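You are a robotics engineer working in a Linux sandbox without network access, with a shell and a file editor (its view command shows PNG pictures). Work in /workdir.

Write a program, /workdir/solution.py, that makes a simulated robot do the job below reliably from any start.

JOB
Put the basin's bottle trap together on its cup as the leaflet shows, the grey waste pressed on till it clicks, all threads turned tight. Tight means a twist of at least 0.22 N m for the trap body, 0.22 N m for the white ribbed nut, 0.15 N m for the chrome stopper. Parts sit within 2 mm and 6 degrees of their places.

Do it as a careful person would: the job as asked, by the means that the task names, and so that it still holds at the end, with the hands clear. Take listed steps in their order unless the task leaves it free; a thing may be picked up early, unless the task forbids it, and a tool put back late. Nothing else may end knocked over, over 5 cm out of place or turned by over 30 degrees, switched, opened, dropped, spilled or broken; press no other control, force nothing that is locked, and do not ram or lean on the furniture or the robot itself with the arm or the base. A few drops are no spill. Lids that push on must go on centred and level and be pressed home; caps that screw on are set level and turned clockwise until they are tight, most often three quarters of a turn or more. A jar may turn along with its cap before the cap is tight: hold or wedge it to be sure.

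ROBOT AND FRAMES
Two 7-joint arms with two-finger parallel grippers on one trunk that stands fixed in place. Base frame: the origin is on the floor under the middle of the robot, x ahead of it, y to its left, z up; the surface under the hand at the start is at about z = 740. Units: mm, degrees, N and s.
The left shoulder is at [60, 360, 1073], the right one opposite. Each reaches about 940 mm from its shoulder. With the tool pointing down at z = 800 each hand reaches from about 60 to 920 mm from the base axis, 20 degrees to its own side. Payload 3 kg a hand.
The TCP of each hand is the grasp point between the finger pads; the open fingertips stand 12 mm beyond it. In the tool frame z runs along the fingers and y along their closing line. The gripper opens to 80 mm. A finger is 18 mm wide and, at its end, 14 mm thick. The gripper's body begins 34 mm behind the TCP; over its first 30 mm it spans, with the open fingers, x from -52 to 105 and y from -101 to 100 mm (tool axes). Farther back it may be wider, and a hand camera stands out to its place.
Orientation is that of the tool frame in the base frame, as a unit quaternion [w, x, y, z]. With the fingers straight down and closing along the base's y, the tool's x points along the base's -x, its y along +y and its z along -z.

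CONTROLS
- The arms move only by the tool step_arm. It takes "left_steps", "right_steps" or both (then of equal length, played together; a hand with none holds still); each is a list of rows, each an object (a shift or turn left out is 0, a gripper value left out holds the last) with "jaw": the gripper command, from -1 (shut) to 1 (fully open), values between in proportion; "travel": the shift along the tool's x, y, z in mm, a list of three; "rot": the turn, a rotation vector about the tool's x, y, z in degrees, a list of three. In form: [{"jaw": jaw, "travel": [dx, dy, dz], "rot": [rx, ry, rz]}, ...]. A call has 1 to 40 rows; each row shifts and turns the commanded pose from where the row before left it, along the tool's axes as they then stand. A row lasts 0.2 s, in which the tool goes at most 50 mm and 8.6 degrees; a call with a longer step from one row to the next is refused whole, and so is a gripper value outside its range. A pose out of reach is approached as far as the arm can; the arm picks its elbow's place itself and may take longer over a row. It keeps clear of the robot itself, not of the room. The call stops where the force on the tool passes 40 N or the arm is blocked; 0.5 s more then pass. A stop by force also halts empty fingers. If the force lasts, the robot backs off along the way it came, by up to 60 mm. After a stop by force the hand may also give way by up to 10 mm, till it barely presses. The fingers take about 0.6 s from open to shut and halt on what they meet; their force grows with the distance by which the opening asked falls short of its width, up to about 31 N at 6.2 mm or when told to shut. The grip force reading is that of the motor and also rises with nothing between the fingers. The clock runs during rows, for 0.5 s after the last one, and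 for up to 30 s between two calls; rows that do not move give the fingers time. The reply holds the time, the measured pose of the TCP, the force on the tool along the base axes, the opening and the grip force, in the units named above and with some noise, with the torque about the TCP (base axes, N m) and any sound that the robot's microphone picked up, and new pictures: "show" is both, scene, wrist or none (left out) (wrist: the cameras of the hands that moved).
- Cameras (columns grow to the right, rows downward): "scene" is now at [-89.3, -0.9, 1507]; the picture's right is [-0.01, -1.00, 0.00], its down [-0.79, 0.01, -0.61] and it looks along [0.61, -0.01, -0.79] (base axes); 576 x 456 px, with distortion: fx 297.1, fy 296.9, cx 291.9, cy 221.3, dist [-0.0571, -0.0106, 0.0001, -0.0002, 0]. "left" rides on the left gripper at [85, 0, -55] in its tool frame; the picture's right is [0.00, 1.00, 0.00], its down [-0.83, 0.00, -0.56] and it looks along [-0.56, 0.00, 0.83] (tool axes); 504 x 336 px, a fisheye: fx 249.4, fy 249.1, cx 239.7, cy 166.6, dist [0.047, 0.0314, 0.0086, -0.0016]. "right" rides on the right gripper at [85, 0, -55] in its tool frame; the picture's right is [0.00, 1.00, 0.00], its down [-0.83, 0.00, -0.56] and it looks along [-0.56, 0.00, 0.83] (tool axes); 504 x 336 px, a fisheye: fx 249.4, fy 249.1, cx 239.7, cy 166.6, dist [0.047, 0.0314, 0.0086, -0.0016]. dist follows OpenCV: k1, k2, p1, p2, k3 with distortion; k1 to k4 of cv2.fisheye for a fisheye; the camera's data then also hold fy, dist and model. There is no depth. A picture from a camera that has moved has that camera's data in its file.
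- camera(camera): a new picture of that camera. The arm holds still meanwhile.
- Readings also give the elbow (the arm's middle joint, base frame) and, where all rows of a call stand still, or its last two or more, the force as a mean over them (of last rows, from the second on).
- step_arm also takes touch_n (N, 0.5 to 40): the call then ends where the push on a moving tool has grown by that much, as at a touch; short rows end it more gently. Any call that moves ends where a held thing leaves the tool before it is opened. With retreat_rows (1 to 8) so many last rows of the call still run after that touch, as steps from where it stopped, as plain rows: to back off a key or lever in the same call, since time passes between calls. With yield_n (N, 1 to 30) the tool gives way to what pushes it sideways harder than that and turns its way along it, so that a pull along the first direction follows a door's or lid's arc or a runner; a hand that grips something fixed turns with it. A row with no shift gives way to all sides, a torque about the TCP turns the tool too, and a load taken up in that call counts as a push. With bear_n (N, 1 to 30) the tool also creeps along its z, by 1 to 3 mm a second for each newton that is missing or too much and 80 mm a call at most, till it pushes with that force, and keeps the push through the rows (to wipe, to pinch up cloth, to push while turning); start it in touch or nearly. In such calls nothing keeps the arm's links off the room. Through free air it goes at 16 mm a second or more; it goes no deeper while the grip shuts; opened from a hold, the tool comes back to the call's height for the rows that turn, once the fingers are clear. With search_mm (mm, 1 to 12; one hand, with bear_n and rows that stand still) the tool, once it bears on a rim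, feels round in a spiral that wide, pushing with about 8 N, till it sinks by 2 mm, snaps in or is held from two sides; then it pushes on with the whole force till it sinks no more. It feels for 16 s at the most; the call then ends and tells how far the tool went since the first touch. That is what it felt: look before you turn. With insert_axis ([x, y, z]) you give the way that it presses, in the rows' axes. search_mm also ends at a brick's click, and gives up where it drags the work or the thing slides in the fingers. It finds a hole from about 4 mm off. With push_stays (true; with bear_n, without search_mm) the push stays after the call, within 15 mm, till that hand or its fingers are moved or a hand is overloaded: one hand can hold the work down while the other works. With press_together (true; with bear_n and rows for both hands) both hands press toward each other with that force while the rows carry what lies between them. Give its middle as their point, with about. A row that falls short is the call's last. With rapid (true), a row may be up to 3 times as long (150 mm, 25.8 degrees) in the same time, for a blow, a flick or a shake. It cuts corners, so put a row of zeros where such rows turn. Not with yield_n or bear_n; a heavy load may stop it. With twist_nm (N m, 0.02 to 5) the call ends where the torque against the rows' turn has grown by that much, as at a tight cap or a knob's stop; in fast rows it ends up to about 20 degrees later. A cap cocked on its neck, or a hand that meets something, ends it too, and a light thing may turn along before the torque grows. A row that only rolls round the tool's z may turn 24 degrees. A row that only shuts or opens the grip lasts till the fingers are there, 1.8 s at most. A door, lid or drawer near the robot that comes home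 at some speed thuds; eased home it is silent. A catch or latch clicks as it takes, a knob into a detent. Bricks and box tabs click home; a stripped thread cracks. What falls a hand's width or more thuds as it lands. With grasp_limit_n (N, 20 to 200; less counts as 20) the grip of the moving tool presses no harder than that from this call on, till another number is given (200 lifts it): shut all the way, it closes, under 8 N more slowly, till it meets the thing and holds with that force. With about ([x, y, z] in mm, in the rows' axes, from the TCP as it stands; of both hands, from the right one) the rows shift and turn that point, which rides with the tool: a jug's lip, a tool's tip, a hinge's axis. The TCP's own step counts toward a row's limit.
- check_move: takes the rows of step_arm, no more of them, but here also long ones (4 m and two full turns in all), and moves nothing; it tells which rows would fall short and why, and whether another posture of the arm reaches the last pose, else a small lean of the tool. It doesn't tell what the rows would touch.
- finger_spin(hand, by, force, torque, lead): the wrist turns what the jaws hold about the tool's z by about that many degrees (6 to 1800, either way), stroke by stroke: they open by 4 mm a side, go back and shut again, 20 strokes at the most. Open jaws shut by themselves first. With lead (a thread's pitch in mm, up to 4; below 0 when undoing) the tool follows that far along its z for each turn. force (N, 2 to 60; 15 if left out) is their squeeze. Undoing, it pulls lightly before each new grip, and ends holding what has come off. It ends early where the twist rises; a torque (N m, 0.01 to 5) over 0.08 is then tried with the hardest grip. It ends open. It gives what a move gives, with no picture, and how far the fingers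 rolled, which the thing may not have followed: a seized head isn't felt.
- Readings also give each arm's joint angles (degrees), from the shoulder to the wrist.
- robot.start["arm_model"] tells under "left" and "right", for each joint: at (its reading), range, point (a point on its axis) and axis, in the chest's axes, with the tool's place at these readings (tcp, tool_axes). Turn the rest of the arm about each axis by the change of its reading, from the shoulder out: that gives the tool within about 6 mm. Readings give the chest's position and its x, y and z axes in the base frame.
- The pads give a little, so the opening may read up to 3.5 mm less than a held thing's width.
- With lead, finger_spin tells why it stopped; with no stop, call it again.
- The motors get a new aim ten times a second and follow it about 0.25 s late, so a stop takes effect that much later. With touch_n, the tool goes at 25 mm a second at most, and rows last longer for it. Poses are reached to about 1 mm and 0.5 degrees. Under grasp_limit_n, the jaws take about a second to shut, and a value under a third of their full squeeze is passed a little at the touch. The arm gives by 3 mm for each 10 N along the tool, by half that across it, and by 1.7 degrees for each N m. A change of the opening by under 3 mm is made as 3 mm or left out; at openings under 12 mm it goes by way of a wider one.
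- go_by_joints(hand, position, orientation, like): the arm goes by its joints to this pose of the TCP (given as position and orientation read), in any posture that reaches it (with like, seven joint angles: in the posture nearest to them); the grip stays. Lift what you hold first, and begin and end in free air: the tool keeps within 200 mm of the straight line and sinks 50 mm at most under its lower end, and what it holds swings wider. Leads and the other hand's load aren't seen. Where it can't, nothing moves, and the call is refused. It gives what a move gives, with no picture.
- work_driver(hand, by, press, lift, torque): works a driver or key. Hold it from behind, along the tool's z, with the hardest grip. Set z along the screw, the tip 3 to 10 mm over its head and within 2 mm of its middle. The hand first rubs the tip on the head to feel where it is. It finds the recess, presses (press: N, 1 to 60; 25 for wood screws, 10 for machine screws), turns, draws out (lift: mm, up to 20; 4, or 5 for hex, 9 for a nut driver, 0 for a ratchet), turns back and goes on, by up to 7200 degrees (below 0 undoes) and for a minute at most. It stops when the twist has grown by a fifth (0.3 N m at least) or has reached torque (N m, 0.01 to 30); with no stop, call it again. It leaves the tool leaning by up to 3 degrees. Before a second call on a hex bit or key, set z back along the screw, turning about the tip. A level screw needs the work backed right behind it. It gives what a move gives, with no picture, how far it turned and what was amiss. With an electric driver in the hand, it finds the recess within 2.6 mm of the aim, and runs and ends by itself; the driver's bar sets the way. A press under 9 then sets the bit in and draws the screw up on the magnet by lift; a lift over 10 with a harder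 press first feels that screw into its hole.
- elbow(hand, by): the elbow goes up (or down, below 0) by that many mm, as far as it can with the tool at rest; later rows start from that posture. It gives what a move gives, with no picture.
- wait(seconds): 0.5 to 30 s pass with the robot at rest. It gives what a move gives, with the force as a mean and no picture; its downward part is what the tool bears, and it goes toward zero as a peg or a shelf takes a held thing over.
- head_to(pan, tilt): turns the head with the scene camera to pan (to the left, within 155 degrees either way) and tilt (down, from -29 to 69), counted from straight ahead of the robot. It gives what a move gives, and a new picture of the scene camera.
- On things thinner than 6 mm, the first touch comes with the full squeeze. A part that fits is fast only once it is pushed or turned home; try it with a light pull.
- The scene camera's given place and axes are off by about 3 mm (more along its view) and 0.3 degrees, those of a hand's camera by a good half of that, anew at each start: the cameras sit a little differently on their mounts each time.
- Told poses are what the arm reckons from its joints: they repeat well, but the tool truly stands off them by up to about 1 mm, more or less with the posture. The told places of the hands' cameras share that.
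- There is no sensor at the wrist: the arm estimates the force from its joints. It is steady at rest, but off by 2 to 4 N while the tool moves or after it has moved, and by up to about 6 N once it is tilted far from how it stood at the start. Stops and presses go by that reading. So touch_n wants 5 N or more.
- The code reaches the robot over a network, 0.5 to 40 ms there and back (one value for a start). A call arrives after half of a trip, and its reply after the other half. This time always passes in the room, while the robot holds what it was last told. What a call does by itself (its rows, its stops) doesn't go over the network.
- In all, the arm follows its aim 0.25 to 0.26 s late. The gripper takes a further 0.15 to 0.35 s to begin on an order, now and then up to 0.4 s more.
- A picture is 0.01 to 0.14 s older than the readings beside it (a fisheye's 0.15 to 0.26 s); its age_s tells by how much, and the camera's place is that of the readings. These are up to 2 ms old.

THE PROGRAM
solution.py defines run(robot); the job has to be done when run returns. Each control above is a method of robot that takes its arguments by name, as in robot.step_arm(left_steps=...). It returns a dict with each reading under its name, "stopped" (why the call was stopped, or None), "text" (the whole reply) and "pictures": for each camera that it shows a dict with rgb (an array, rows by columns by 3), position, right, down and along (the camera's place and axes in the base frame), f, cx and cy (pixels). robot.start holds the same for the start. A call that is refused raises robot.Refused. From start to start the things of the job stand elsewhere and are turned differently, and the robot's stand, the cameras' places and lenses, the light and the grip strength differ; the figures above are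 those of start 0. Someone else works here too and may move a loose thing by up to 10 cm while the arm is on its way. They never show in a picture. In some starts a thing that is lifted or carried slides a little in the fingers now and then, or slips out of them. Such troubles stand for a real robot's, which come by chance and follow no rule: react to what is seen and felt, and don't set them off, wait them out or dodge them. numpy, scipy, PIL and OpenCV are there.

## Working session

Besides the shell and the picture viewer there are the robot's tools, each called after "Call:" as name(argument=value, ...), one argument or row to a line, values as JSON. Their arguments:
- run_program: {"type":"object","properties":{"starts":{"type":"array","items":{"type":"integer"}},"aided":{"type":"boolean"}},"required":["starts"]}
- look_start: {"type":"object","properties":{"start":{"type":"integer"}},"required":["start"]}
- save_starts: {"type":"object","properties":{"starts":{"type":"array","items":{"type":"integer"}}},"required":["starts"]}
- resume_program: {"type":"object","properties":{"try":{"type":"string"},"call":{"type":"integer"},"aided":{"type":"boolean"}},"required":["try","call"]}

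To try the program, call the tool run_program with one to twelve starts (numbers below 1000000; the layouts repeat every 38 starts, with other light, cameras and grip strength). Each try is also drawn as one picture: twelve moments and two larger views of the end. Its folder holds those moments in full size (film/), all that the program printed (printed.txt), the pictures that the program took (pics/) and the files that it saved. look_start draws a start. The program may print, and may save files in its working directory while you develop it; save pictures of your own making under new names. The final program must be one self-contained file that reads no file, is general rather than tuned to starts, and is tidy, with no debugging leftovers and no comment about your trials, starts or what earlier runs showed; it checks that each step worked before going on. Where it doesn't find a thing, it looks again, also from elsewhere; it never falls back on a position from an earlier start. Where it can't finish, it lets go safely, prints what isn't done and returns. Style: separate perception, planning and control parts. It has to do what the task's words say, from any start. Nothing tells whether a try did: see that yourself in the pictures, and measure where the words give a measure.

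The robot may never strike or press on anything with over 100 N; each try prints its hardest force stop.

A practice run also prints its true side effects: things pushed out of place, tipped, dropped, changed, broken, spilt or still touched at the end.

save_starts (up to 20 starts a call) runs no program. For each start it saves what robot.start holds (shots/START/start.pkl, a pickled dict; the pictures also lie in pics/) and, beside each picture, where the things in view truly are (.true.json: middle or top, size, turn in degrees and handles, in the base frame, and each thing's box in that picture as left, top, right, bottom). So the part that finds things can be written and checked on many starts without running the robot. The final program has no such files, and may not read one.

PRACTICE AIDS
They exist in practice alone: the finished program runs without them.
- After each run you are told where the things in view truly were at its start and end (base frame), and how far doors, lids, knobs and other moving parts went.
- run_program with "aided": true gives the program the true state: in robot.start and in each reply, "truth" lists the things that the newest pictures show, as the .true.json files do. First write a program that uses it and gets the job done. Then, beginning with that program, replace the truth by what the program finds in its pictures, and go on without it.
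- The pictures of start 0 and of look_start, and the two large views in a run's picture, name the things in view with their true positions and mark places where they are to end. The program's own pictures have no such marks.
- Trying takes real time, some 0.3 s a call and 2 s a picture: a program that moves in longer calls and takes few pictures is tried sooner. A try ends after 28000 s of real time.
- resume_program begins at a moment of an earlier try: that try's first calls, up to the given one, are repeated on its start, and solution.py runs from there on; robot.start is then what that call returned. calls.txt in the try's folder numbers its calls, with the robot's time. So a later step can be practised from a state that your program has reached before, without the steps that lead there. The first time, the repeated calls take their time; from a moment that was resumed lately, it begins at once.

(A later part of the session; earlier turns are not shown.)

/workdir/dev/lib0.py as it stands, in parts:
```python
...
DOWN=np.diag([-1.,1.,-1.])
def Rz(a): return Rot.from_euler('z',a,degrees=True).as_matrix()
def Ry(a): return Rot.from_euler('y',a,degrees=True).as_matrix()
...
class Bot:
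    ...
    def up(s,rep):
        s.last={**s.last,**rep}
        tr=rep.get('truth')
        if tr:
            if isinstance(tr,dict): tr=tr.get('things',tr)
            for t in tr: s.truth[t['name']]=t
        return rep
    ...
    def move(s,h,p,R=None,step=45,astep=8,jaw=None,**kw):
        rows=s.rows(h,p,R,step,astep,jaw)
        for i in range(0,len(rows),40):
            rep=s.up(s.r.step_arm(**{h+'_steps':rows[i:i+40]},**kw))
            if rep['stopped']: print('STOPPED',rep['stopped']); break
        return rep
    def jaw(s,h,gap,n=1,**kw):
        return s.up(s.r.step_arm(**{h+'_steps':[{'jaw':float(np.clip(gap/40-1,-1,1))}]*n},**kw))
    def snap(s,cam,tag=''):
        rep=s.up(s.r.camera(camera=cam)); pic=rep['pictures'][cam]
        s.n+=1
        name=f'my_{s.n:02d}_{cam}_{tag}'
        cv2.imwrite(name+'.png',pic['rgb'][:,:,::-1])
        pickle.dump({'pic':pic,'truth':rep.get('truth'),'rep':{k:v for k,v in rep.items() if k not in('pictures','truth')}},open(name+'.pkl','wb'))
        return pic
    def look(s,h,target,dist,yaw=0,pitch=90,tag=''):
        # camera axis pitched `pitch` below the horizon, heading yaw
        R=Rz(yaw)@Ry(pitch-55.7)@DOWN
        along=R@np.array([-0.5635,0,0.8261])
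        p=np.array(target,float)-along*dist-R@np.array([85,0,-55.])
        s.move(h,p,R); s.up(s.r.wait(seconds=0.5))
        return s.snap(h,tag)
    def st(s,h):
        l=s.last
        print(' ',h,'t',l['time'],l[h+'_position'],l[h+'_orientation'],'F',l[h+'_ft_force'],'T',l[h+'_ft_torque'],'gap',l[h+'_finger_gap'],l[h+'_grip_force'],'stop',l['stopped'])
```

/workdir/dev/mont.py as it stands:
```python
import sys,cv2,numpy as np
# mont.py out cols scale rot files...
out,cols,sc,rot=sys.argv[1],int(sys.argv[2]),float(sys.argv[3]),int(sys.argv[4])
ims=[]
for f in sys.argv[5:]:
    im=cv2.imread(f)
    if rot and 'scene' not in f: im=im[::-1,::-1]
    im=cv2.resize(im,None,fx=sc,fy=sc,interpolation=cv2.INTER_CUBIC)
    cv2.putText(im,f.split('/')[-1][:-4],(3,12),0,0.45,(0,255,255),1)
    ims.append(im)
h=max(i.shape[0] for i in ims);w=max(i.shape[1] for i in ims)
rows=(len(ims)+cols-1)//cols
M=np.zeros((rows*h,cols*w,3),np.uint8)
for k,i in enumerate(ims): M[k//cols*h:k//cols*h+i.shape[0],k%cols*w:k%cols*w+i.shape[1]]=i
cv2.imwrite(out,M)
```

View /workdir/v.png

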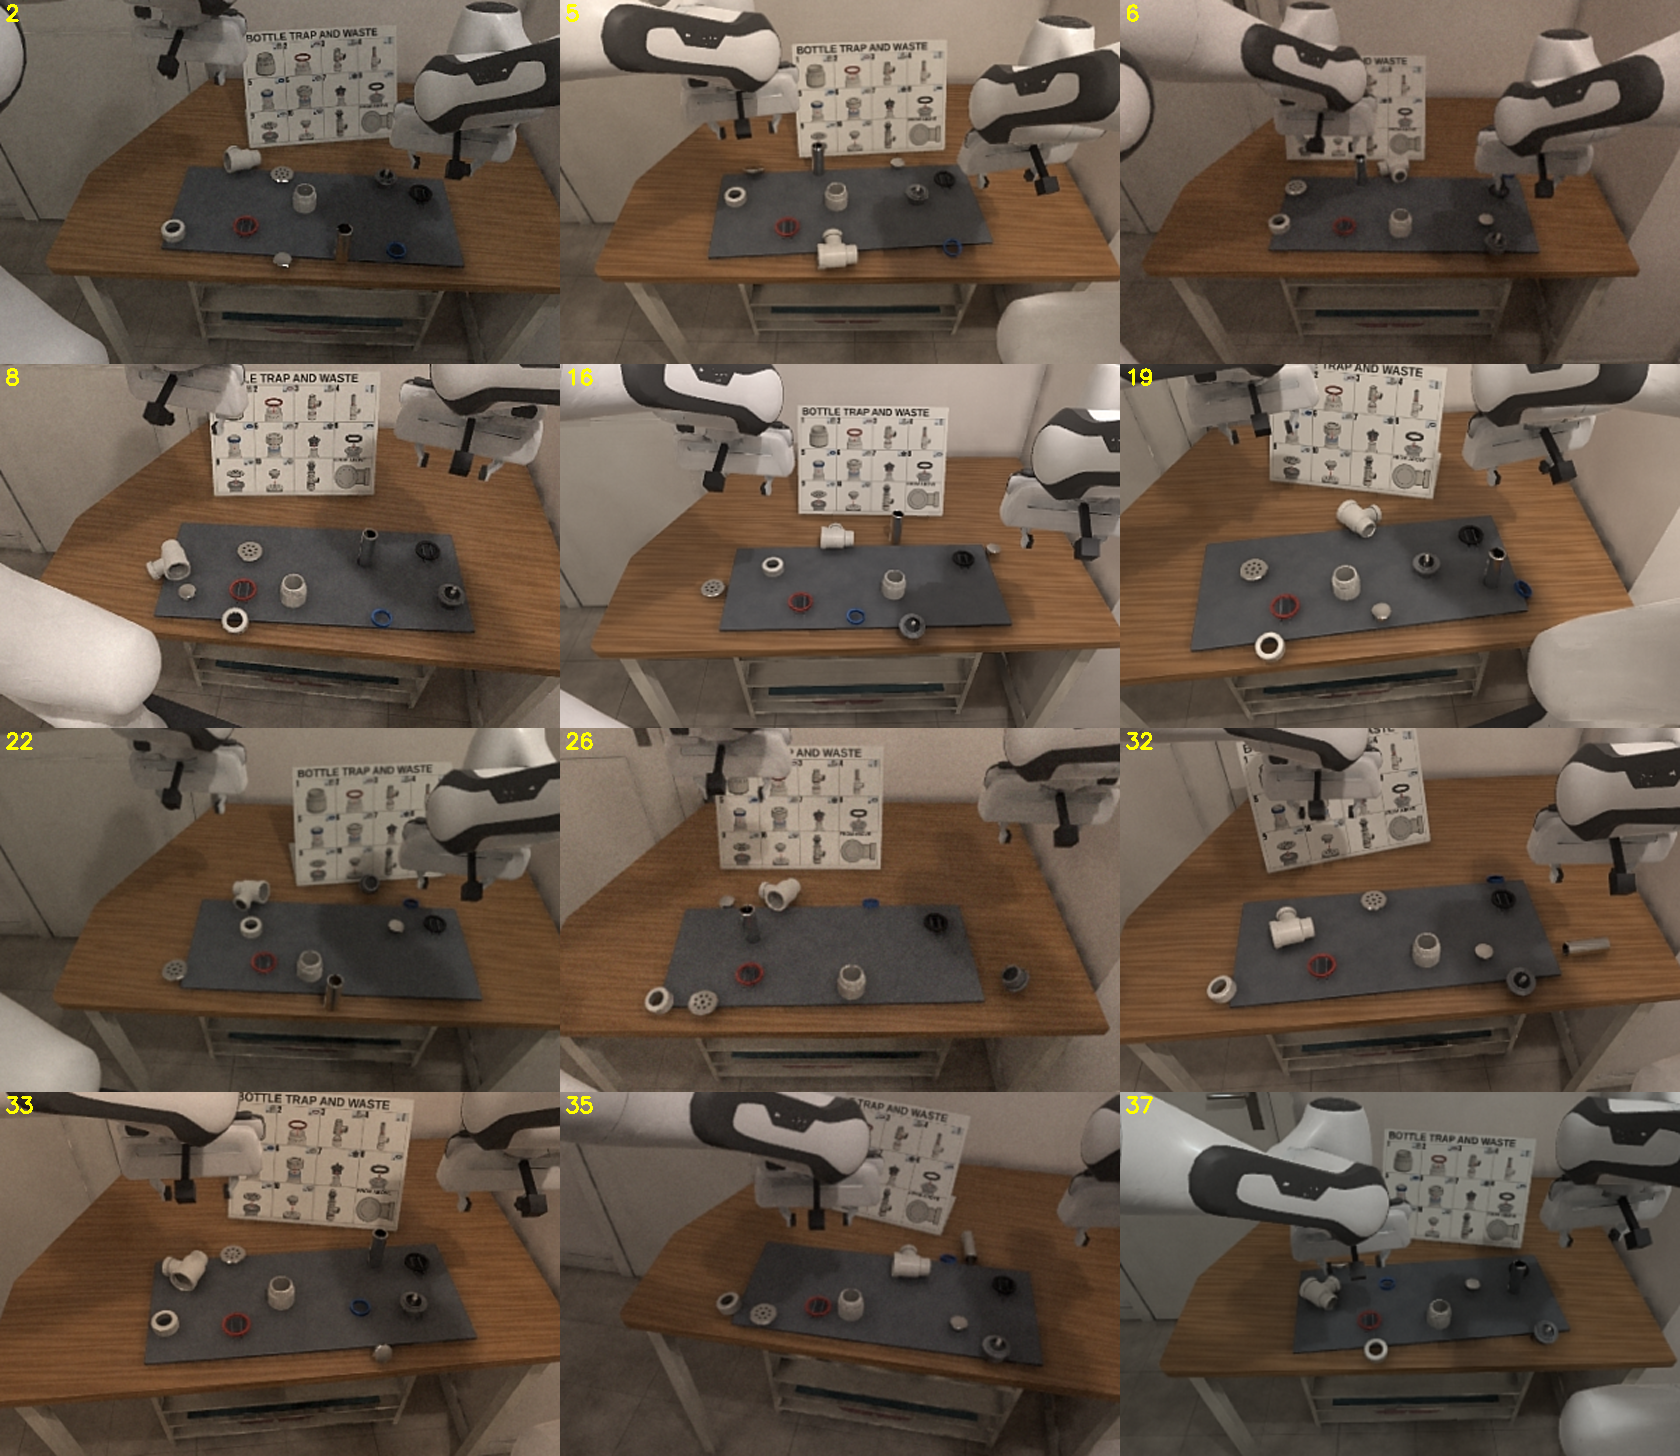

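View /workdir/runs/006_start0/film.png

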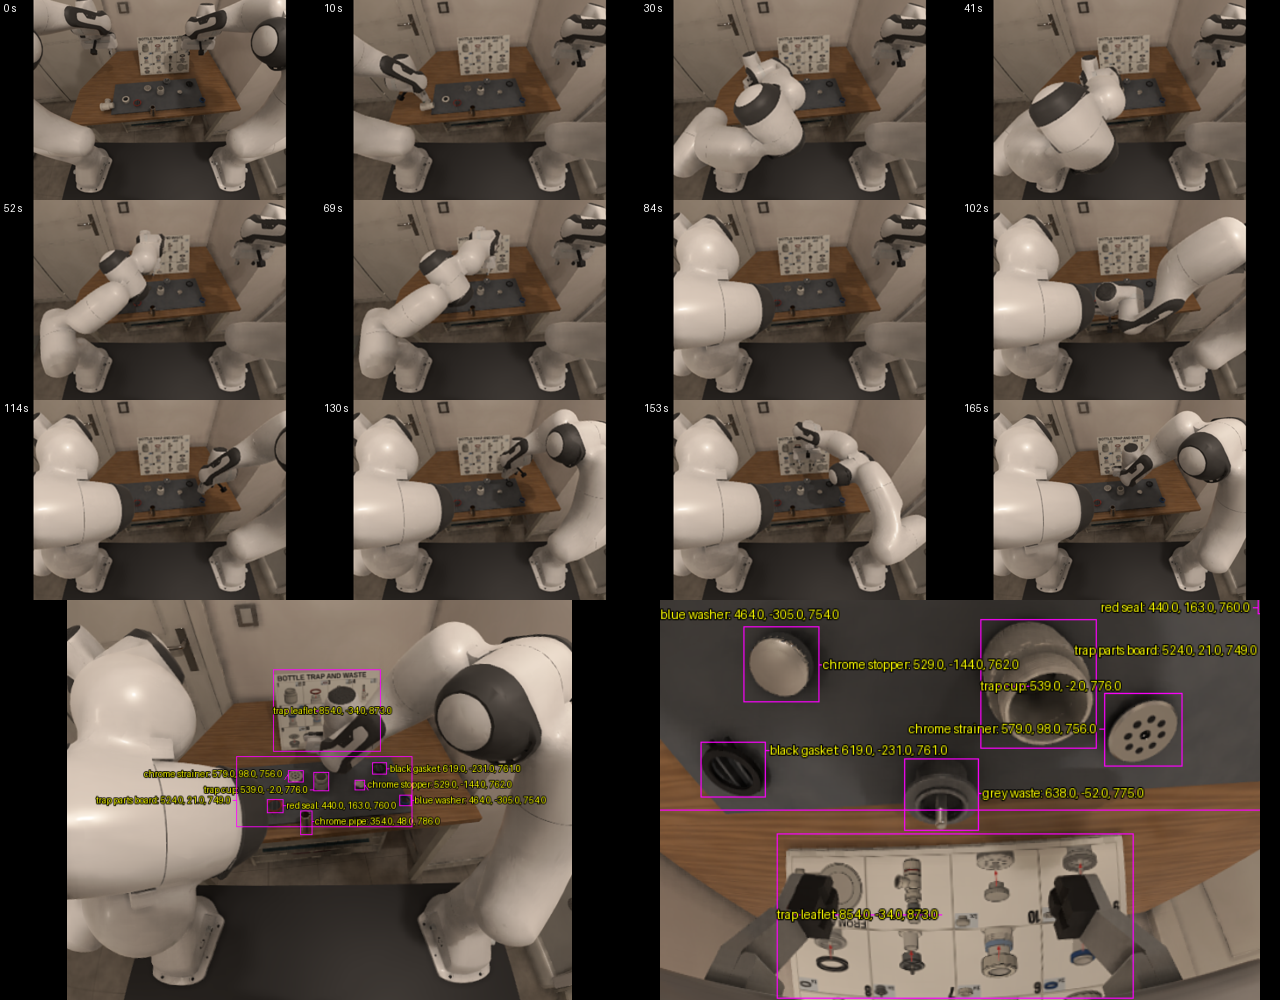

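```bash
cd /workdir; ls runs/006_start0/film | head -20; head -5 runs/006_start0/calls.txt | cut -c1-300; which gcc cc g++ clang; python3 -c "import numba" ; python3 -c "import torch"; python3 -c "import matplotlib"; python3 -c "import sklearn"; python3 -V; python3 -c "
import pickle
d=pickle.load(open('runs/006_start0/my_01_left_body.pkl','rb')); print(d['truth'][:2]); print(d['rep'].keys()); print({k:v for k,v in d['pic'].items() if k!='rgb'})"
```

```text
00_0s.png
01_10s.png
02_30s.png
03_41s.png
04_52s.png
05_69s.png
06_84s.png
07_102s.png
08_114s.png
09_130s.png
10_153s.png
11_165s.png
1 2.7 s step_arm
2 3.4 s step_arm
3 5.1 s step_arm
4 6.1 s wait
5 6.1 s camera
Python 3.13.15
[{'name': 'trap cup', 'centre': [539.0, -2.0, 776.0], 'size': [54.0, 54.0, 52.0], 'yaw': -110.0, 'tilt': 0, 'foot_top_z': [750.0, 802.0]}, {'name': 'red seal', 'centre': [440.0, 163.0, 760.0], 'size': [54.0, 54.0, 5.0], 'yaw': -84.0, 'tilt': 0, 'foot_top_z': [758.0, 763.0]}]
dict_keys(['stopped', 'text', 'taken'])
{'position': array([ 416.4,  366. , 1002.7]), 'right': array([ 0.0016,  1.    , -0.0044]), 'down': array([ 0.9999, -0.0014,  0.0181]), 'along': array([ 0.0181, -0.0045, -0.9999]), 'f': 249.4, 'cx': 239.7, 'cy': 166.6, 'fy': 249.1, 'dist': array([ 0.047 ,  0.0314,  0.0086, -0.0016]), 'model': 'fisheye', 'age_s': 0.25}which: no gcc in (/usr/local/sbin:/usr/local/bin:/usr/sbin:/usr/bin:/sbin:/bin)
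which: no cc in (/usr/local/sbin:/usr/local/bin:/usr/sbin:/usr/bin:/sbin:/bin)
which: no g++ in (/usr/local/sbin:/usr/local/bin:/usr/sbin:/usr/bin:/sbin:/bin)
which: no clang in (/usr/local/sbin:/usr/local/bin:/usr/sbin:/usr/bin:/sbin:/bin)
Traceback (most recent call last):
  File "<string>", line 1, in <module>
    import numba
ModuleNotFoundError: No module named 'numba'
Traceback (most recent call last):
  File "<string>", line 1, in <module>
    import torch
ModuleNotFoundError: No module named 'torch'
Traceback (most recent call last):
  File "<string>", line 1, in <module>
    import matplotlib
ModuleNotFoundError: No module named 'matplotlib'
Traceback (most recent call last):
  File "<string>", line 1, in <module>
    import sklearn
ModuleNotFoundError: No module named 'sklearn'
```

```bash
cd /workdir; cat > dev/vis0.py <<'E'
import numpy as np, cv2, pickle, glob
from scipy.spatial.transform import Rotation as Rot
class View:
    def __init__(s,pic):
        s.rgb=pic['rgb']; s.p=np.array(pic['position'],float)
        s.R=np.stack([pic['right'],pic['down'],pic['along']],1).astype(float)
        u,_,v=np.linalg.svd(s.R); s.R=u@v
        s.f=np.array([pic['f'],pic.get('fy',pic['f'])]); s.c=np.array([pic['cx'],pic['cy']]); s.k=np.array(pic['dist']); s.fish=pic['model']=='fisheye'
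    def project(s,P):
        c=(P-s.p)@s.R; r=np.hypot(c[...,0],c[...,1])+1e-9; k=s.k
        if s.fish:
            t=np.arctan2(r,c[...,2]); t2=t*t; g=t*(1+t2*(k[0]+t2*(k[1]+t2*(k[2]+t2*k[3]))))/r
        else:
            r2=(r/c[...,2])**2; g=(1+r2*(k[0]+r2*k[1]))/c[...,2]
        return c[...,:2]*g[...,None]*s.f+s.c
def load(f):
    d=pickle.load(open(f,'rb')); return View(d['pic'])
def rect(v,c,up,half,res):
    """virtual pinhole looking at c"""
    a=c-v.p; d=np.linalg.norm(a); a/=d
    r=np.cross(a,up); r/=np.linalg.norm(r); dn=np.cross(a,r)
    g=np.arange(-half,half,res)
    P=c+g[None,:,None]*r+g[:,None,None]*dn
    uv=v.project(P).astype(np.float32)
    im=cv2.remap(v.rgb,uv[...,0],uv[...,1],cv2.INTER_CUBIC)
    def pr(Q):
        q=Q-v.p; z=q@a
        return np.stack([(q@r*d/z+half)/res,(q@dn*d/z+half)/res],-1)
    return im,pr
E
cat > dev/e3.py <<'E'
def run(robot):
    b=Bot(robot)
    T=dict(b.truth)
    # ring tests
    b.move('right',[500,-450,1050])
    h='left'
    c=np.array(T['red seal']['centre'])
    b.move(h,[c[0],c[1],850],Rz(6)@DOWN); b.up(robot.wait(seconds=0.5)); b.snap(h,'above')
    b.jaw(h,66)
    b.move(h,[c[0],c[1],768],Rz(6)@DOWN,step=20); b.st(h); b.snap(h,'at')
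    b.move(h,[c[0],c[1],764],Rz(6)@DOWN,step=20); b.st(h)
    for g in (58,54,50,46,42):
        b.jaw(h,g,3); b.st(h); b.snap(h,'g%d'%g)
    print(b.last['text'])
    b.move(h,[c[0],c[1],830],Rz(6)@DOWN,step=10); b.st(h); b.snap(h,'lift')
    print(b.truth['red seal'])
    b.look('right',[c[0],c[1],825],250,yaw=70,pitch=15,tag='side')
E
cat dev/lib0.py dev/e3.py > solution.py
```

```text
(no output)
```

Call:
run_program(
  starts=[0],
  aided=true,
)

```text
start 0: the program ran to its end; ended at 21 s after 23 calls; force stops 0; side effects: none; picture: runs/007_start0/film.png
truly, at the start (base frame, mm): trap cup middle [539.0, -2.0, 776.0], turned -110.0 degrees; red seal middle [440.0, 163.0, 760.0], turned -84.0 degrees; chrome pipe middle [354.0, 48.0, 786.0], turned 3.0 degrees; blue washer middle [464.0, -305.0, 754.0], turned 38.0 degrees; black gasket middle [619.0, -231.0, 761.0], turned -84.0 degrees; chrome strainer middle [579.0, 98.0, 756.0], turned 99.0 degrees; trap body middle [421.0, 367.0, 767.0], turned 9.0 degrees; white ribbed nut middle [466.0, 247.0, 761.0], turned -176.0 degrees; grey waste middle [638.0, -52.0, 775.0], turned -110.0 degrees; chrome stopper middle [529.0, -144.0, 762.0], turned 76.0 degrees; trap leaflet middle [854.0, -34.0, 873.0], turned -85.0 degrees; trap parts board middle [524.0, 21.0, 749.0], turned -84.0 degrees
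truly, at the end (base frame, mm): trap cup middle [539.0, -2.0, 776.0], turned -110.0 degrees; red seal middle [440.0, 162.0, 760.0], turned -84.0 degrees; chrome pipe middle [354.0, 48.0, 786.0], turned 3.0 degrees; blue washer middle [464.0, -305.0, 754.0], turned 38.0 degrees; black gasket middle [619.0, -231.0, 761.0], turned -84.0 degrees; chrome strainer middle [579.0, 98.0, 756.0], turned 99.0 degrees; trap body middle [421.0, 367.0, 767.0], turned 9.0 degrees; white ribbed nut middle [466.0, 247.0, 761.0], turned -176.0 degrees; grey waste middle [638.0, -52.0, 775.0], turned -110.0 degrees; chrome stopper middle [529.0, -144.0, 762.0], turned 76.0 degrees; trap parts board middle [524.0, 21.0, 749.0], turned -84.0 degrees
  left t 7.3 [439.7, 163.3, 768.0] [0.001, -0.05, 0.999, -0.003] F [-0.5, -0.9, 1.3] T [0.07, -0.01, 0.06] gap 66.0 0.0 stop None
  left t 8.0 [439.7, 162.1, 763.9] [0.002, -0.052, 0.999, 0.001] F [-0.7, -1.7, 1.8] T [0.18, 0.09, 0.11] gap 66.0 0.1 stop None
  left t 9.5 [440.0, 162.4, 764.2] [0.002, -0.052, 0.999, 0.0] F [-0.4, -1.2, 1.5] T [0.09, 0.0, -0.04] gap 58.1 0.1 stop None
  left t 10.7 [440.0, 162.4, 764.2] [0.002, -0.052, 0.999, 0.0] F [-0.4, -1.1, 1.6] T [0.08, -0.01, -0.04] gap 53.9 0.1 stop None
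  left t 12.0 [440.0, 162.4, 764.2] [0.002, -0.052, 0.999, 0.0] F [-0.4, -1.2, 1.5] T [0.09, 0.0, -0.04] gap 50.2 0.6 stop None
  left t 13.3 [440.0, 162.4, 764.2] [0.002, -0.052, 0.999, 0.0] F [-0.4, -1.1, 1.5] T [0.09, -0.01, -0.04] gap 44.4 0.0 stop None
  left t 14.6 [440.0, 162.4, 764.2] [0.002, -0.052, 0.999, 0.0] F [-0.4, -1.1, 1.6] T [0.08, 0.0, -0.04] gap 40.9 1.1 stop None
taken
  left t 16.6 [440.0, 162.8, 829.4] [-0.002, -0.052, 0.999, 0.0] F [-0.5, -0.8, 0.5] T [0.09, 0.04, 0.02] gap 40.5 0.0 stop None
{'name': 'red seal', 'centre': [440.0, 162.0, 760.0], 'size': [54.0, 54.0, 5.0], 'yaw': -84.0, 'tilt': 0, 'foot_top_z': [758.0, 763.0]}
```

```bash
cd /workdir; python3 dev/mont.py v.png 3 1.1 1 runs/007_start0/my_*.png
```

```text
(no output)
```

View /workdir/v.png

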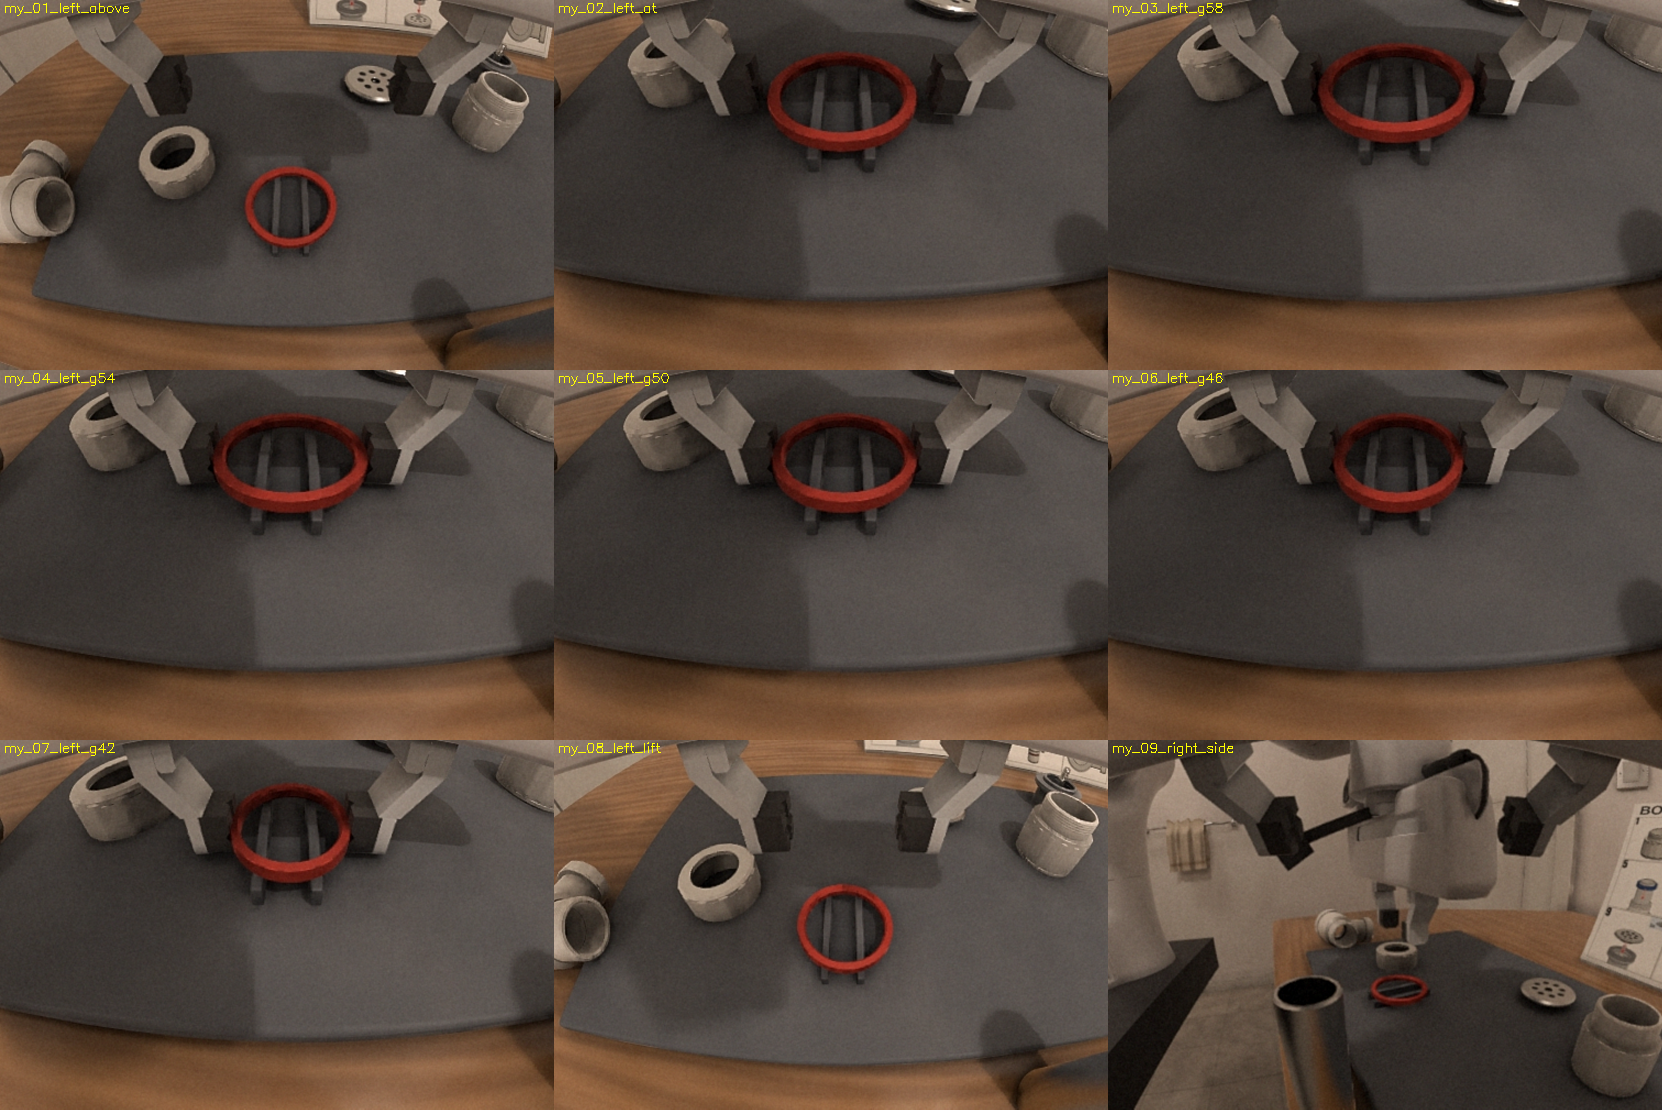

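```bash
cd /workdir; cat > dev/e4.py <<'E'
def run(robot):
    b=Bot(robot)
    T=dict(b.truth)
    h='left'
    P=np.array([520,60,950.])
    b.move(h,P,DOWN); b.st(h)
    for k in range(4):
        b.move(h,P,DOWN); b.st(h)
    print('small steps')
    for d in ([0.3,0,0],)*4+([0,0.3,0],)*4+([0,0,0.3],)*4+([0,0,0],)*2:
        b.up(robot.step_arm(left_steps=[{'travel':d}])); print(d,b.last['left_position'],b.last['left_orientation'])
    b.move(h,P,Rz(90)@DOWN); b.move(h,P,Rz(90)@DOWN); b.st(h)
    b.jaw(h,20,3)
    # right camera looks along +y, from a level direction
    for pitch,roll in ((0,0),):
        R=Rz(90)@Ry(pitch-55.7)@DOWN
        b.move('right',[500,-250,1050],DOWN)
        b.move('right',[520,-250,1050],R); b.st('right')
        b.look('right',P+[0,0,10],230,yaw=90,pitch=0,tag='f1'); b.st('right')
    b.move(h,P,Rz(0)@DOWN); b.up(robot.wait(seconds=0.5)); b.st(h); b.snap('right','f2')
    b.move(h,P,Rz(45)@DOWN); b.jaw(h,80,3); b.st(h); b.snap('right','f3')
    b.snap('left','own80')
    b.jaw(h,0,3); b.st(h); b.snap('left','own0'); b.snap('right','f4')
E
cat dev/lib0.py dev/e4.py > solution.py
```

```text
(no output)
```

Call:
run_program(
  starts=[0],
  aided=true,
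)

```text
start 0: the program ran to its end; ended at 37 s after 37 calls; force stops 0; side effects: none; picture: runs/008_start0/film.png
truly, at the start (base frame, mm): trap cup middle [539.0, -2.0, 776.0], turned -110.0 degrees; red seal middle [440.0, 163.0, 760.0], turned -84.0 degrees; chrome pipe middle [354.0, 48.0, 786.0], turned 3.0 degrees; blue washer middle [464.0, -305.0, 754.0], turned 38.0 degrees; black gasket middle [619.0, -231.0, 761.0], turned -84.0 degrees; chrome strainer middle [579.0, 98.0, 756.0], turned 99.0 degrees; trap body middle [421.0, 367.0, 767.0], turned 9.0 degrees; white ribbed nut middle [466.0, 247.0, 761.0], turned -176.0 degrees; grey waste middle [638.0, -52.0, 775.0], turned -110.0 degrees; chrome stopper middle [529.0, -144.0, 762.0], turned 76.0 degrees; trap leaflet middle [854.0, -34.0, 873.0], turned -85.0 degrees; trap parts board middle [524.0, 21.0, 749.0], turned -84.0 degrees
truly, at the end (base frame, mm): trap cup middle [539.0, -2.0, 776.0], turned -110.0 degrees; red seal middle [440.0, 163.0, 760.0], turned -84.0 degrees; chrome pipe middle [354.0, 48.0, 786.0], turned 3.0 degrees; blue washer middle [464.0, -305.0, 754.0], turned 38.0 degrees; black gasket middle [619.0, -231.0, 761.0], turned -84.0 degrees; chrome strainer middle [579.0, 98.0, 756.0], turned 99.0 degrees; trap body middle [421.0, 367.0, 767.0], turned 9.0 degrees; white ribbed nut middle [466.0, 247.0, 761.0], turned -176.0 degrees; grey waste middle [638.0, -52.0, 775.0], turned -110.0 degrees; chrome stopper middle [529.0, -144.0, 762.0], turned 76.0 degrees; trap parts board middle [524.0, 21.0, 749.0], turned -84.0 degrees; trap leaflet middle [854.0, -34.0, 873.0], turned -85.0 degrees
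  left t 2.1 [519.7, 59.5, 949.9] [0.0, 0.0, 1.0, 0.002] F [-1.0, 0.1, 0.3] T [-0.08, -0.01, 0.09] gap 80.1 0.1 stop None
  left t 2.9 [520.0, 60.3, 950.1] [0.0, 0.001, 1.0, 0.0] F [-0.7, -0.3, 0.3] T [-0.05, 0.03, 0.08] gap 80.1 0.1 stop None
  left t 3.6 [519.9, 60.3, 950.2] [0.0, 0.001, 1.0, 0.0] F [-0.7, -0.3, 0.2] T [-0.06, 0.03, 0.08] gap 80.1 0.0 stop None
  left t 4.3 [520.6, 60.3, 950.1] [0.0, 0.001, 1.0, 0.0] F [-1.0, -0.5, 1.1] T [0.01, -0.11, 0.07] gap 80.1 0.1 stop None
  left t 5.0 [519.8, 60.4, 950.2] [0.0, -0.004, 1.0, 0.0] F [-0.2, -1.1, 0.6] T [0.09, -0.04, 0.04] gap 80.1 0.0 stop None
small steps
[0.3, 0, 0] [519.9, 60.4, 950.2] [0.0, -0.004, 1.0, 0.0]
[0.3, 0, 0] [519.9, 60.5, 950.2] [0.0, -0.004, 1.0, 0.0]
[0.3, 0, 0] [518.9, 59.3, 949.9] [0.0, -0.004, 1.0, 0.0]
[0.3, 0, 0] [519.0, 59.4, 950.0] [0.0, -0.004, 1.0, 0.0]
[0, 0.3, 0] [518.8, 60.2, 950.2] [0.0, -0.004, 1.0, 0.0]
[0, 0.3, 0] [518.8, 60.2, 950.2] [0.0, -0.004, 1.0, 0.0]
[0, 0.3, 0] [518.8, 60.2, 950.2] [0.0, -0.004, 1.0, 0.0]
[0, 0.3, 0] [518.8, 61.4, 950.2] [0.0, -0.004, 1.0, 0.0]
[0, 0, 0.3] [518.8, 61.2, 949.4] [0.0, -0.004, 1.0, 0.0]
[0, 0, 0.3] [518.8, 61.2, 949.4] [0.0, -0.004, 1.0, 0.0]
[0, 0, 0.3] [518.8, 61.2, 949.4] [0.0, -0.004, 1.0, 0.0]
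[0, 0, 0.3] [518.8, 61.3, 948.2] [0.0, -0.004, 1.0, 0.0]
[0, 0, 0] [518.8, 61.3, 948.2] [0.0, -0.004, 1.0, 0.0]
[0, 0, 0] [518.8, 61.3, 948.2] [0.0, -0.004, 1.0, 0.0]
  left t 18.9 [519.5, 59.8, 949.7] [0.0, -0.706, 0.708, -0.002] F [0.7, -1.5, 0.2] T [0.16, 0.18, 0.13] gap 80.1 0.0 stop None
  right t 25.1 [520.1, -249.4, 1051.1] [-0.328, 0.626, -0.624, -0.333] F [0.3, 2.5, -0.4] T [-0.26, -0.07, -0.17] gap 80.1 0.1 stop None
  right t 27.6 [520.5, -77.0, 998.3] [0.331, -0.624, 0.627, 0.33] F [-0.3, 1.6, -1.3] T [-0.1, -0.24, -0.14] gap 80.1 0.0 stop None
  left t 31.5 [519.7, 59.7, 949.9] [0.0, -0.003, 1.0, 0.001] F [0.0, -1.3, 2.5] T [0.16, 0.0, 0.03] gap 20.2 0.1 stop None
  left t 35.3 [521.2, 60.2, 949.8] [0.001, -0.381, 0.924, -0.002] F [-0.3, -1.0, 0.5] T [0.04, 0.01, -0.04] gap 80.1 0.0 stop None
  left t 37.2 [521.2, 60.2, 949.8] [0.001, -0.381, 0.924, -0.002] F [-0.3, -1.1, 0.5] T [0.04, 0.0, -0.05] gap 0.0 20.2 stop None
```

```bash
cd /workdir; python3 - <<'E'
import sys; sys.path.insert(0,'dev')
from vis0 import *
ims=[]
for f in ['01_right_f1','02_right_f2','03_right_f3','06_right_f4']:
    v=load(f'runs/008_start0/my_{f}.pkl')
    im,pr=rect(v,np.array([520,60,965.]),np.array([0,0,1.]),60,0.2)
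    im=(255*(im/255.)**0.6).astype(np.uint8)[:,:,::-1].copy()
    for z in (938,950,984):
        a=pr(np.array([[460,60,z],[580,60,z]],float)); cv2.line(im,tuple(a[0].astype(int)),tuple(a[1].astype(int)),(0,255,0),1)
    ims.append(im)
for f in ['04_left_own80','05_left_own0']:
    im=cv2.imread(f'runs/008_start0/my_{f}.png')[::-1,::-1]
    im=im[0:150,100:250] if '80' in f else im[0:150,190:340]
    ims.append(cv2.resize((255*(im/255.)**0.6).astype(np.uint8),(600,600),interpolation=cv2.INTER_CUBIC))
cv2.imwrite('v.png',np.vstack([np.hstack(ims[:3]),np.hstack(ims[3:])]))
E
```

```text
(no output)
```

View /workdir/v.png

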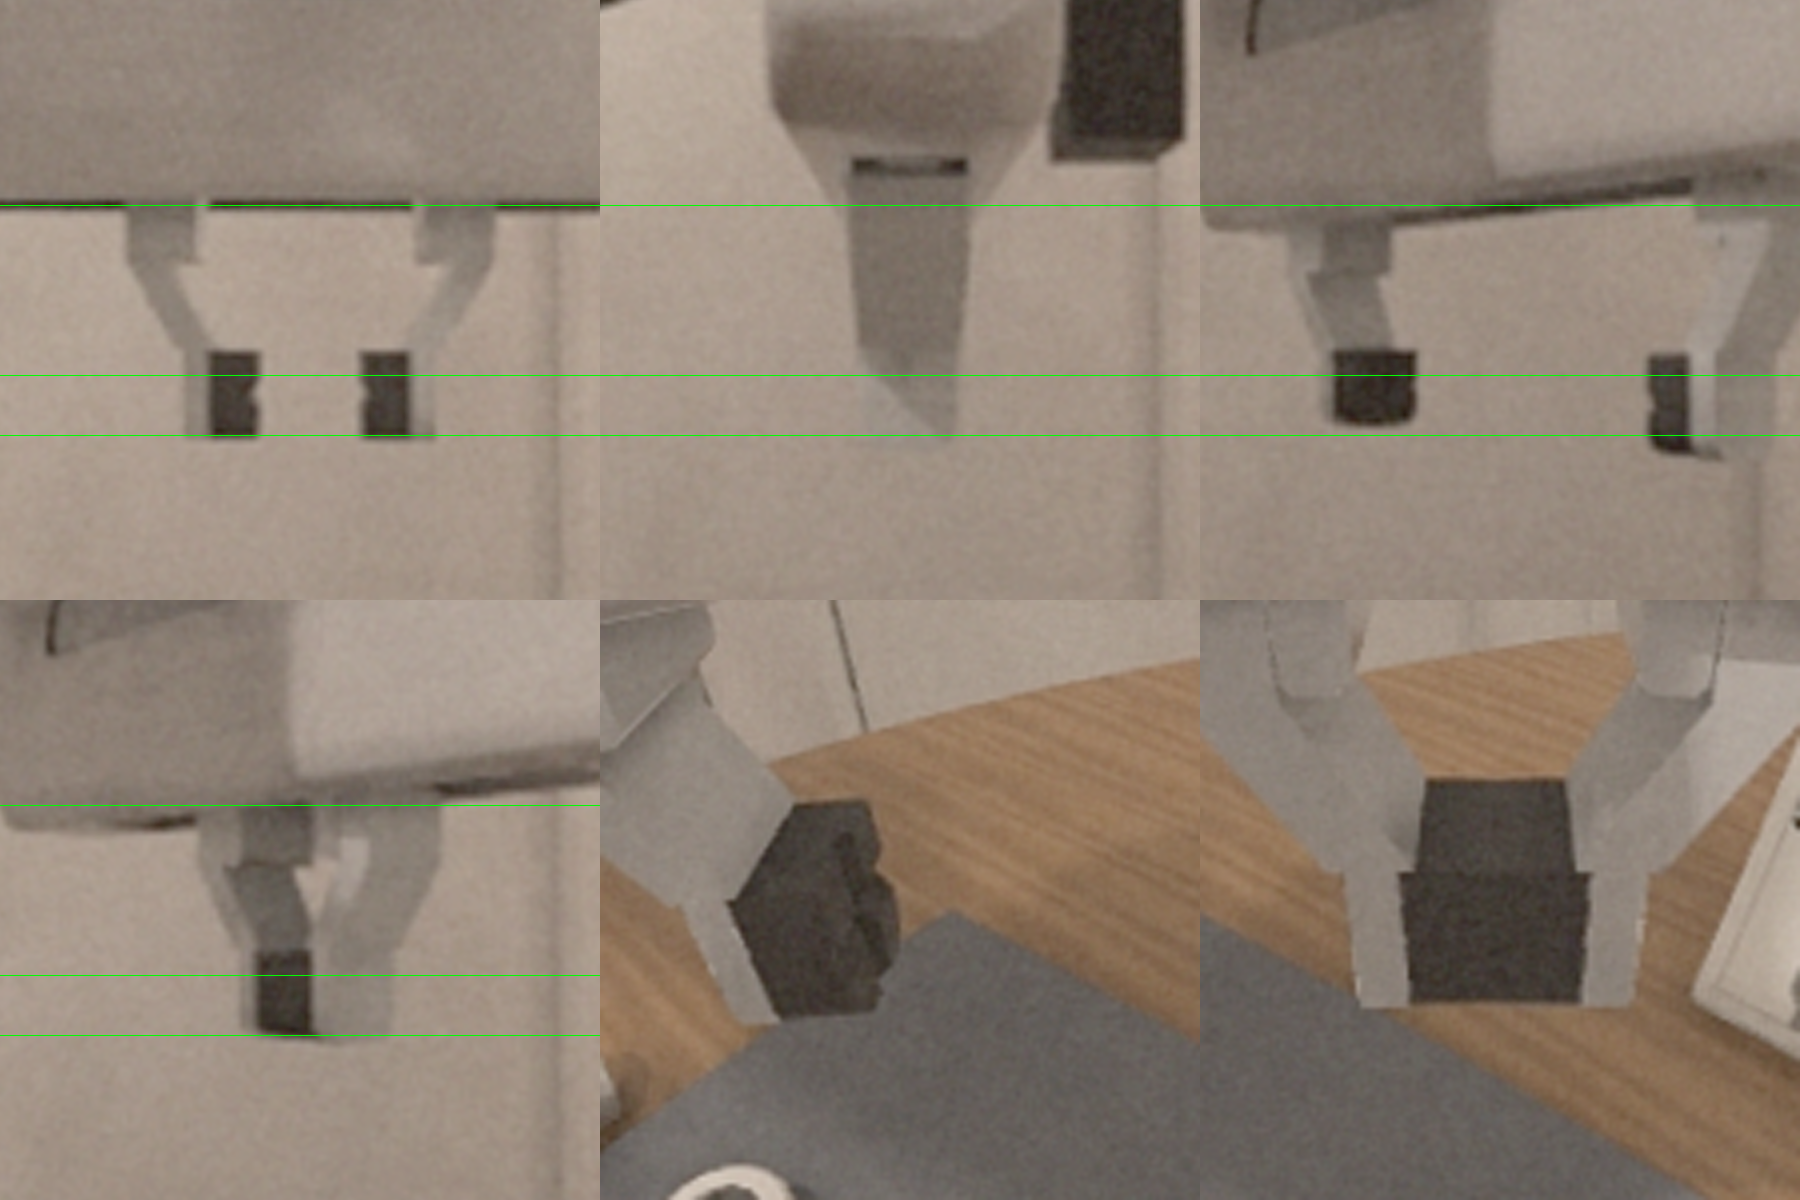

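```bash
cd /workdir; cat > dev/measure.py <<'E'
import sys; sys.path.insert(0,'dev')
from vis0 import *
from scipy.optimize import least_squares
def hidden(P,cam,tubes,eps=0.2):
    d=cam-P; out=np.zeros(len(P),bool)
    a=d[:,0]**2+d[:,1]**2+1e-12; tc=-(P[:,0]*d[:,0]+P[:,1]*d[:,1])/a
    dz=np.where(abs(d[:,2])<1e-9,1e-9,d[:,2])
    for ri,ro,z0,z1 in tubes:
        ta=(z0+eps-P[:,2])/dz; tb=(z1-eps-P[:,2])/dz
        lo=np.maximum(np.minimum(ta,tb),0); hi=np.minimum(np.maximum(ta,tb),1)
        rho=lambda t: np.hypot(P[:,0]+t*d[:,0],P[:,1]+t*d[:,1])
        out|=(lo<hi)&(rho(np.clip(tc,lo,np.maximum(hi,lo)))<ro-eps)&(np.maximum(rho(lo),rho(hi))>(ri+eps if ri>0 else -1))
    return out
def edges(circles,tubes,cam):
    a=np.arange(72)*np.pi/36; P=[];T=[];I=[]
    for i,(r,z) in enumerate(circles):
        P.append(np.stack([r*np.cos(a),r*np.sin(a),z+0*a],1)); T.append(np.stack([-np.sin(a),np.cos(a),0*a],1)); I+= [i]*72
    for i,(ri,ro,z0,z1) in enumerate(tubes):
        d=np.hypot(*cam[:2])
        if d>ro and z1-z0>3:
            for sg in(-1,1):
                ph=np.arctan2(cam[1],cam[0])+sg*np.arccos(ro/d); z=np.arange(z0+1,z1,2.)
                P.append(np.stack([ro*np.cos(ph)+0*z,ro*np.sin(ph)+0*z,z],1)); T.append(np.tile([0,0,1.],(len(z),1))); I+=[100+i]*len(z)
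    P=np.vstack(P);T=np.vstack(T);I=np.array(I); v=~hidden(P,cam,tubes)
    return P[v],T[v],I[v]
M={
'cup':dict(base=[539,-2,750],tubes=[(19,26.5,0,38),(19,22,38,52)],circles=[(26.5,0),(26.5,38),(22,38),(22,52),(19,52)]),
'seal':dict(base=[440,163,758],tubes=[(22.6,27,0,5)],circles=[(27,0),(27,5),(22.6,5),(22.6,0)]),
'gasket':dict(base=[619,-231,758],tubes=[(20,27.5,0,6)],circles=[(27.5,0),(27.5,6),(20,6),(20,0)]),
'pipe':dict(base=[354,48,740],tubes=[(13,15.5,0,92)],circles=[(15.5,0),(15.5,92),(13,92)]),
'washer':dict(base=[464,-305,750],tubes=[(16,20,0,9)],circles=[(20,0),(20,9),(16,9),(16,0)]),
'nut':dict(base=[466,247,750],tubes=[(21,24.5,0,19),(16,24.5,19,22)],circles=[(24.5,0),(24.5,22),(16,22),(21,0)]),
'waste':dict(base=[638,-52,750],tubes=[(0,20,0,24),(15,27.5,24,28),(15,18,28,33),(0,4,24,50)],circles=[(20,0),(27.5,24),(27.5,28),(18,28),(18,33),(15,33),(4,50)]),
'strainer':dict(base=[579,98,750],tubes=[(4.5,14,0,8),(4.5,27,8,12)],circles=[(27,8),(27,10),(4.5,12)]),
'stopper':dict(base=[529,-144,750],tubes=[(0,10,0,14),(0,18.5,14,24)],circles=[(10,0),(18.5,14),(18.5,24)]),
}
if __name__=='__main__':
  rows=[]
  for n in sys.argv[1:]:
    m=M[n]; views=[load(f) for f in sorted(glob.glob(f'runs/006_start0/my*_{n}.pkl'))]
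    base=np.array(m['base'],float); ims=[]
    for v in views:
        # per-view 2D shift that best lines the model up, to take camera errors out
        P,T,I=edges(m['circles'],m['tubes'],v.p-base)
        H=max(t[3] for t in m['tubes']); half=max(36,H*0.6); res=half/230
        im,pr=rect(v,base+[0,0,H/2],np.array([0.01,0,1.]),half,res)
        g=cv2.GaussianBlur(np.sqrt(im.astype(np.float32)),(0,0),2); gx=cv2.Sobel(g,5,1,0);gy=cv2.Sobel(g,5,0,1)
        a=pr(P+base); t=pr(P+base+T*.1)-a; t/=np.linalg.norm(t,axis=1)[:,None]
        best=(0,0,0)
        for dx in range(-20,21):
            for dy in range(-20,21):
                x=np.clip((a[:,0]+dx).round().astype(int),0,459);y=np.clip((a[:,1]+dy).round().astype(int),0,459)
                s=np.sqrt(np.linalg.norm(gx[y,x]*t[:,1:2]-gy[y,x]*t[:,:1],axis=1)).sum()
                if s>best[0]: best=(s,dx,dy)
        im=(255*(im/im.max())**0.7).astype(np.uint8)[:460,:460,::-1].copy()
        for q in a+best[1:]: cv2.circle(im,tuple(q.round().astype(int)),1,(0,255,0),-1)
        cv2.putText(im,'%.1f %.1f'%(best[1]*res,best[2]*res),(3,14),0,0.5,(0,255,255),1)
        ims.append(im)
    rows.append(np.hstack(ims))
  cv2.imwrite('v.png',np.vstack(rows))
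E
python3 dev/measure.py cup waste nut
```

```text
(no output)
```

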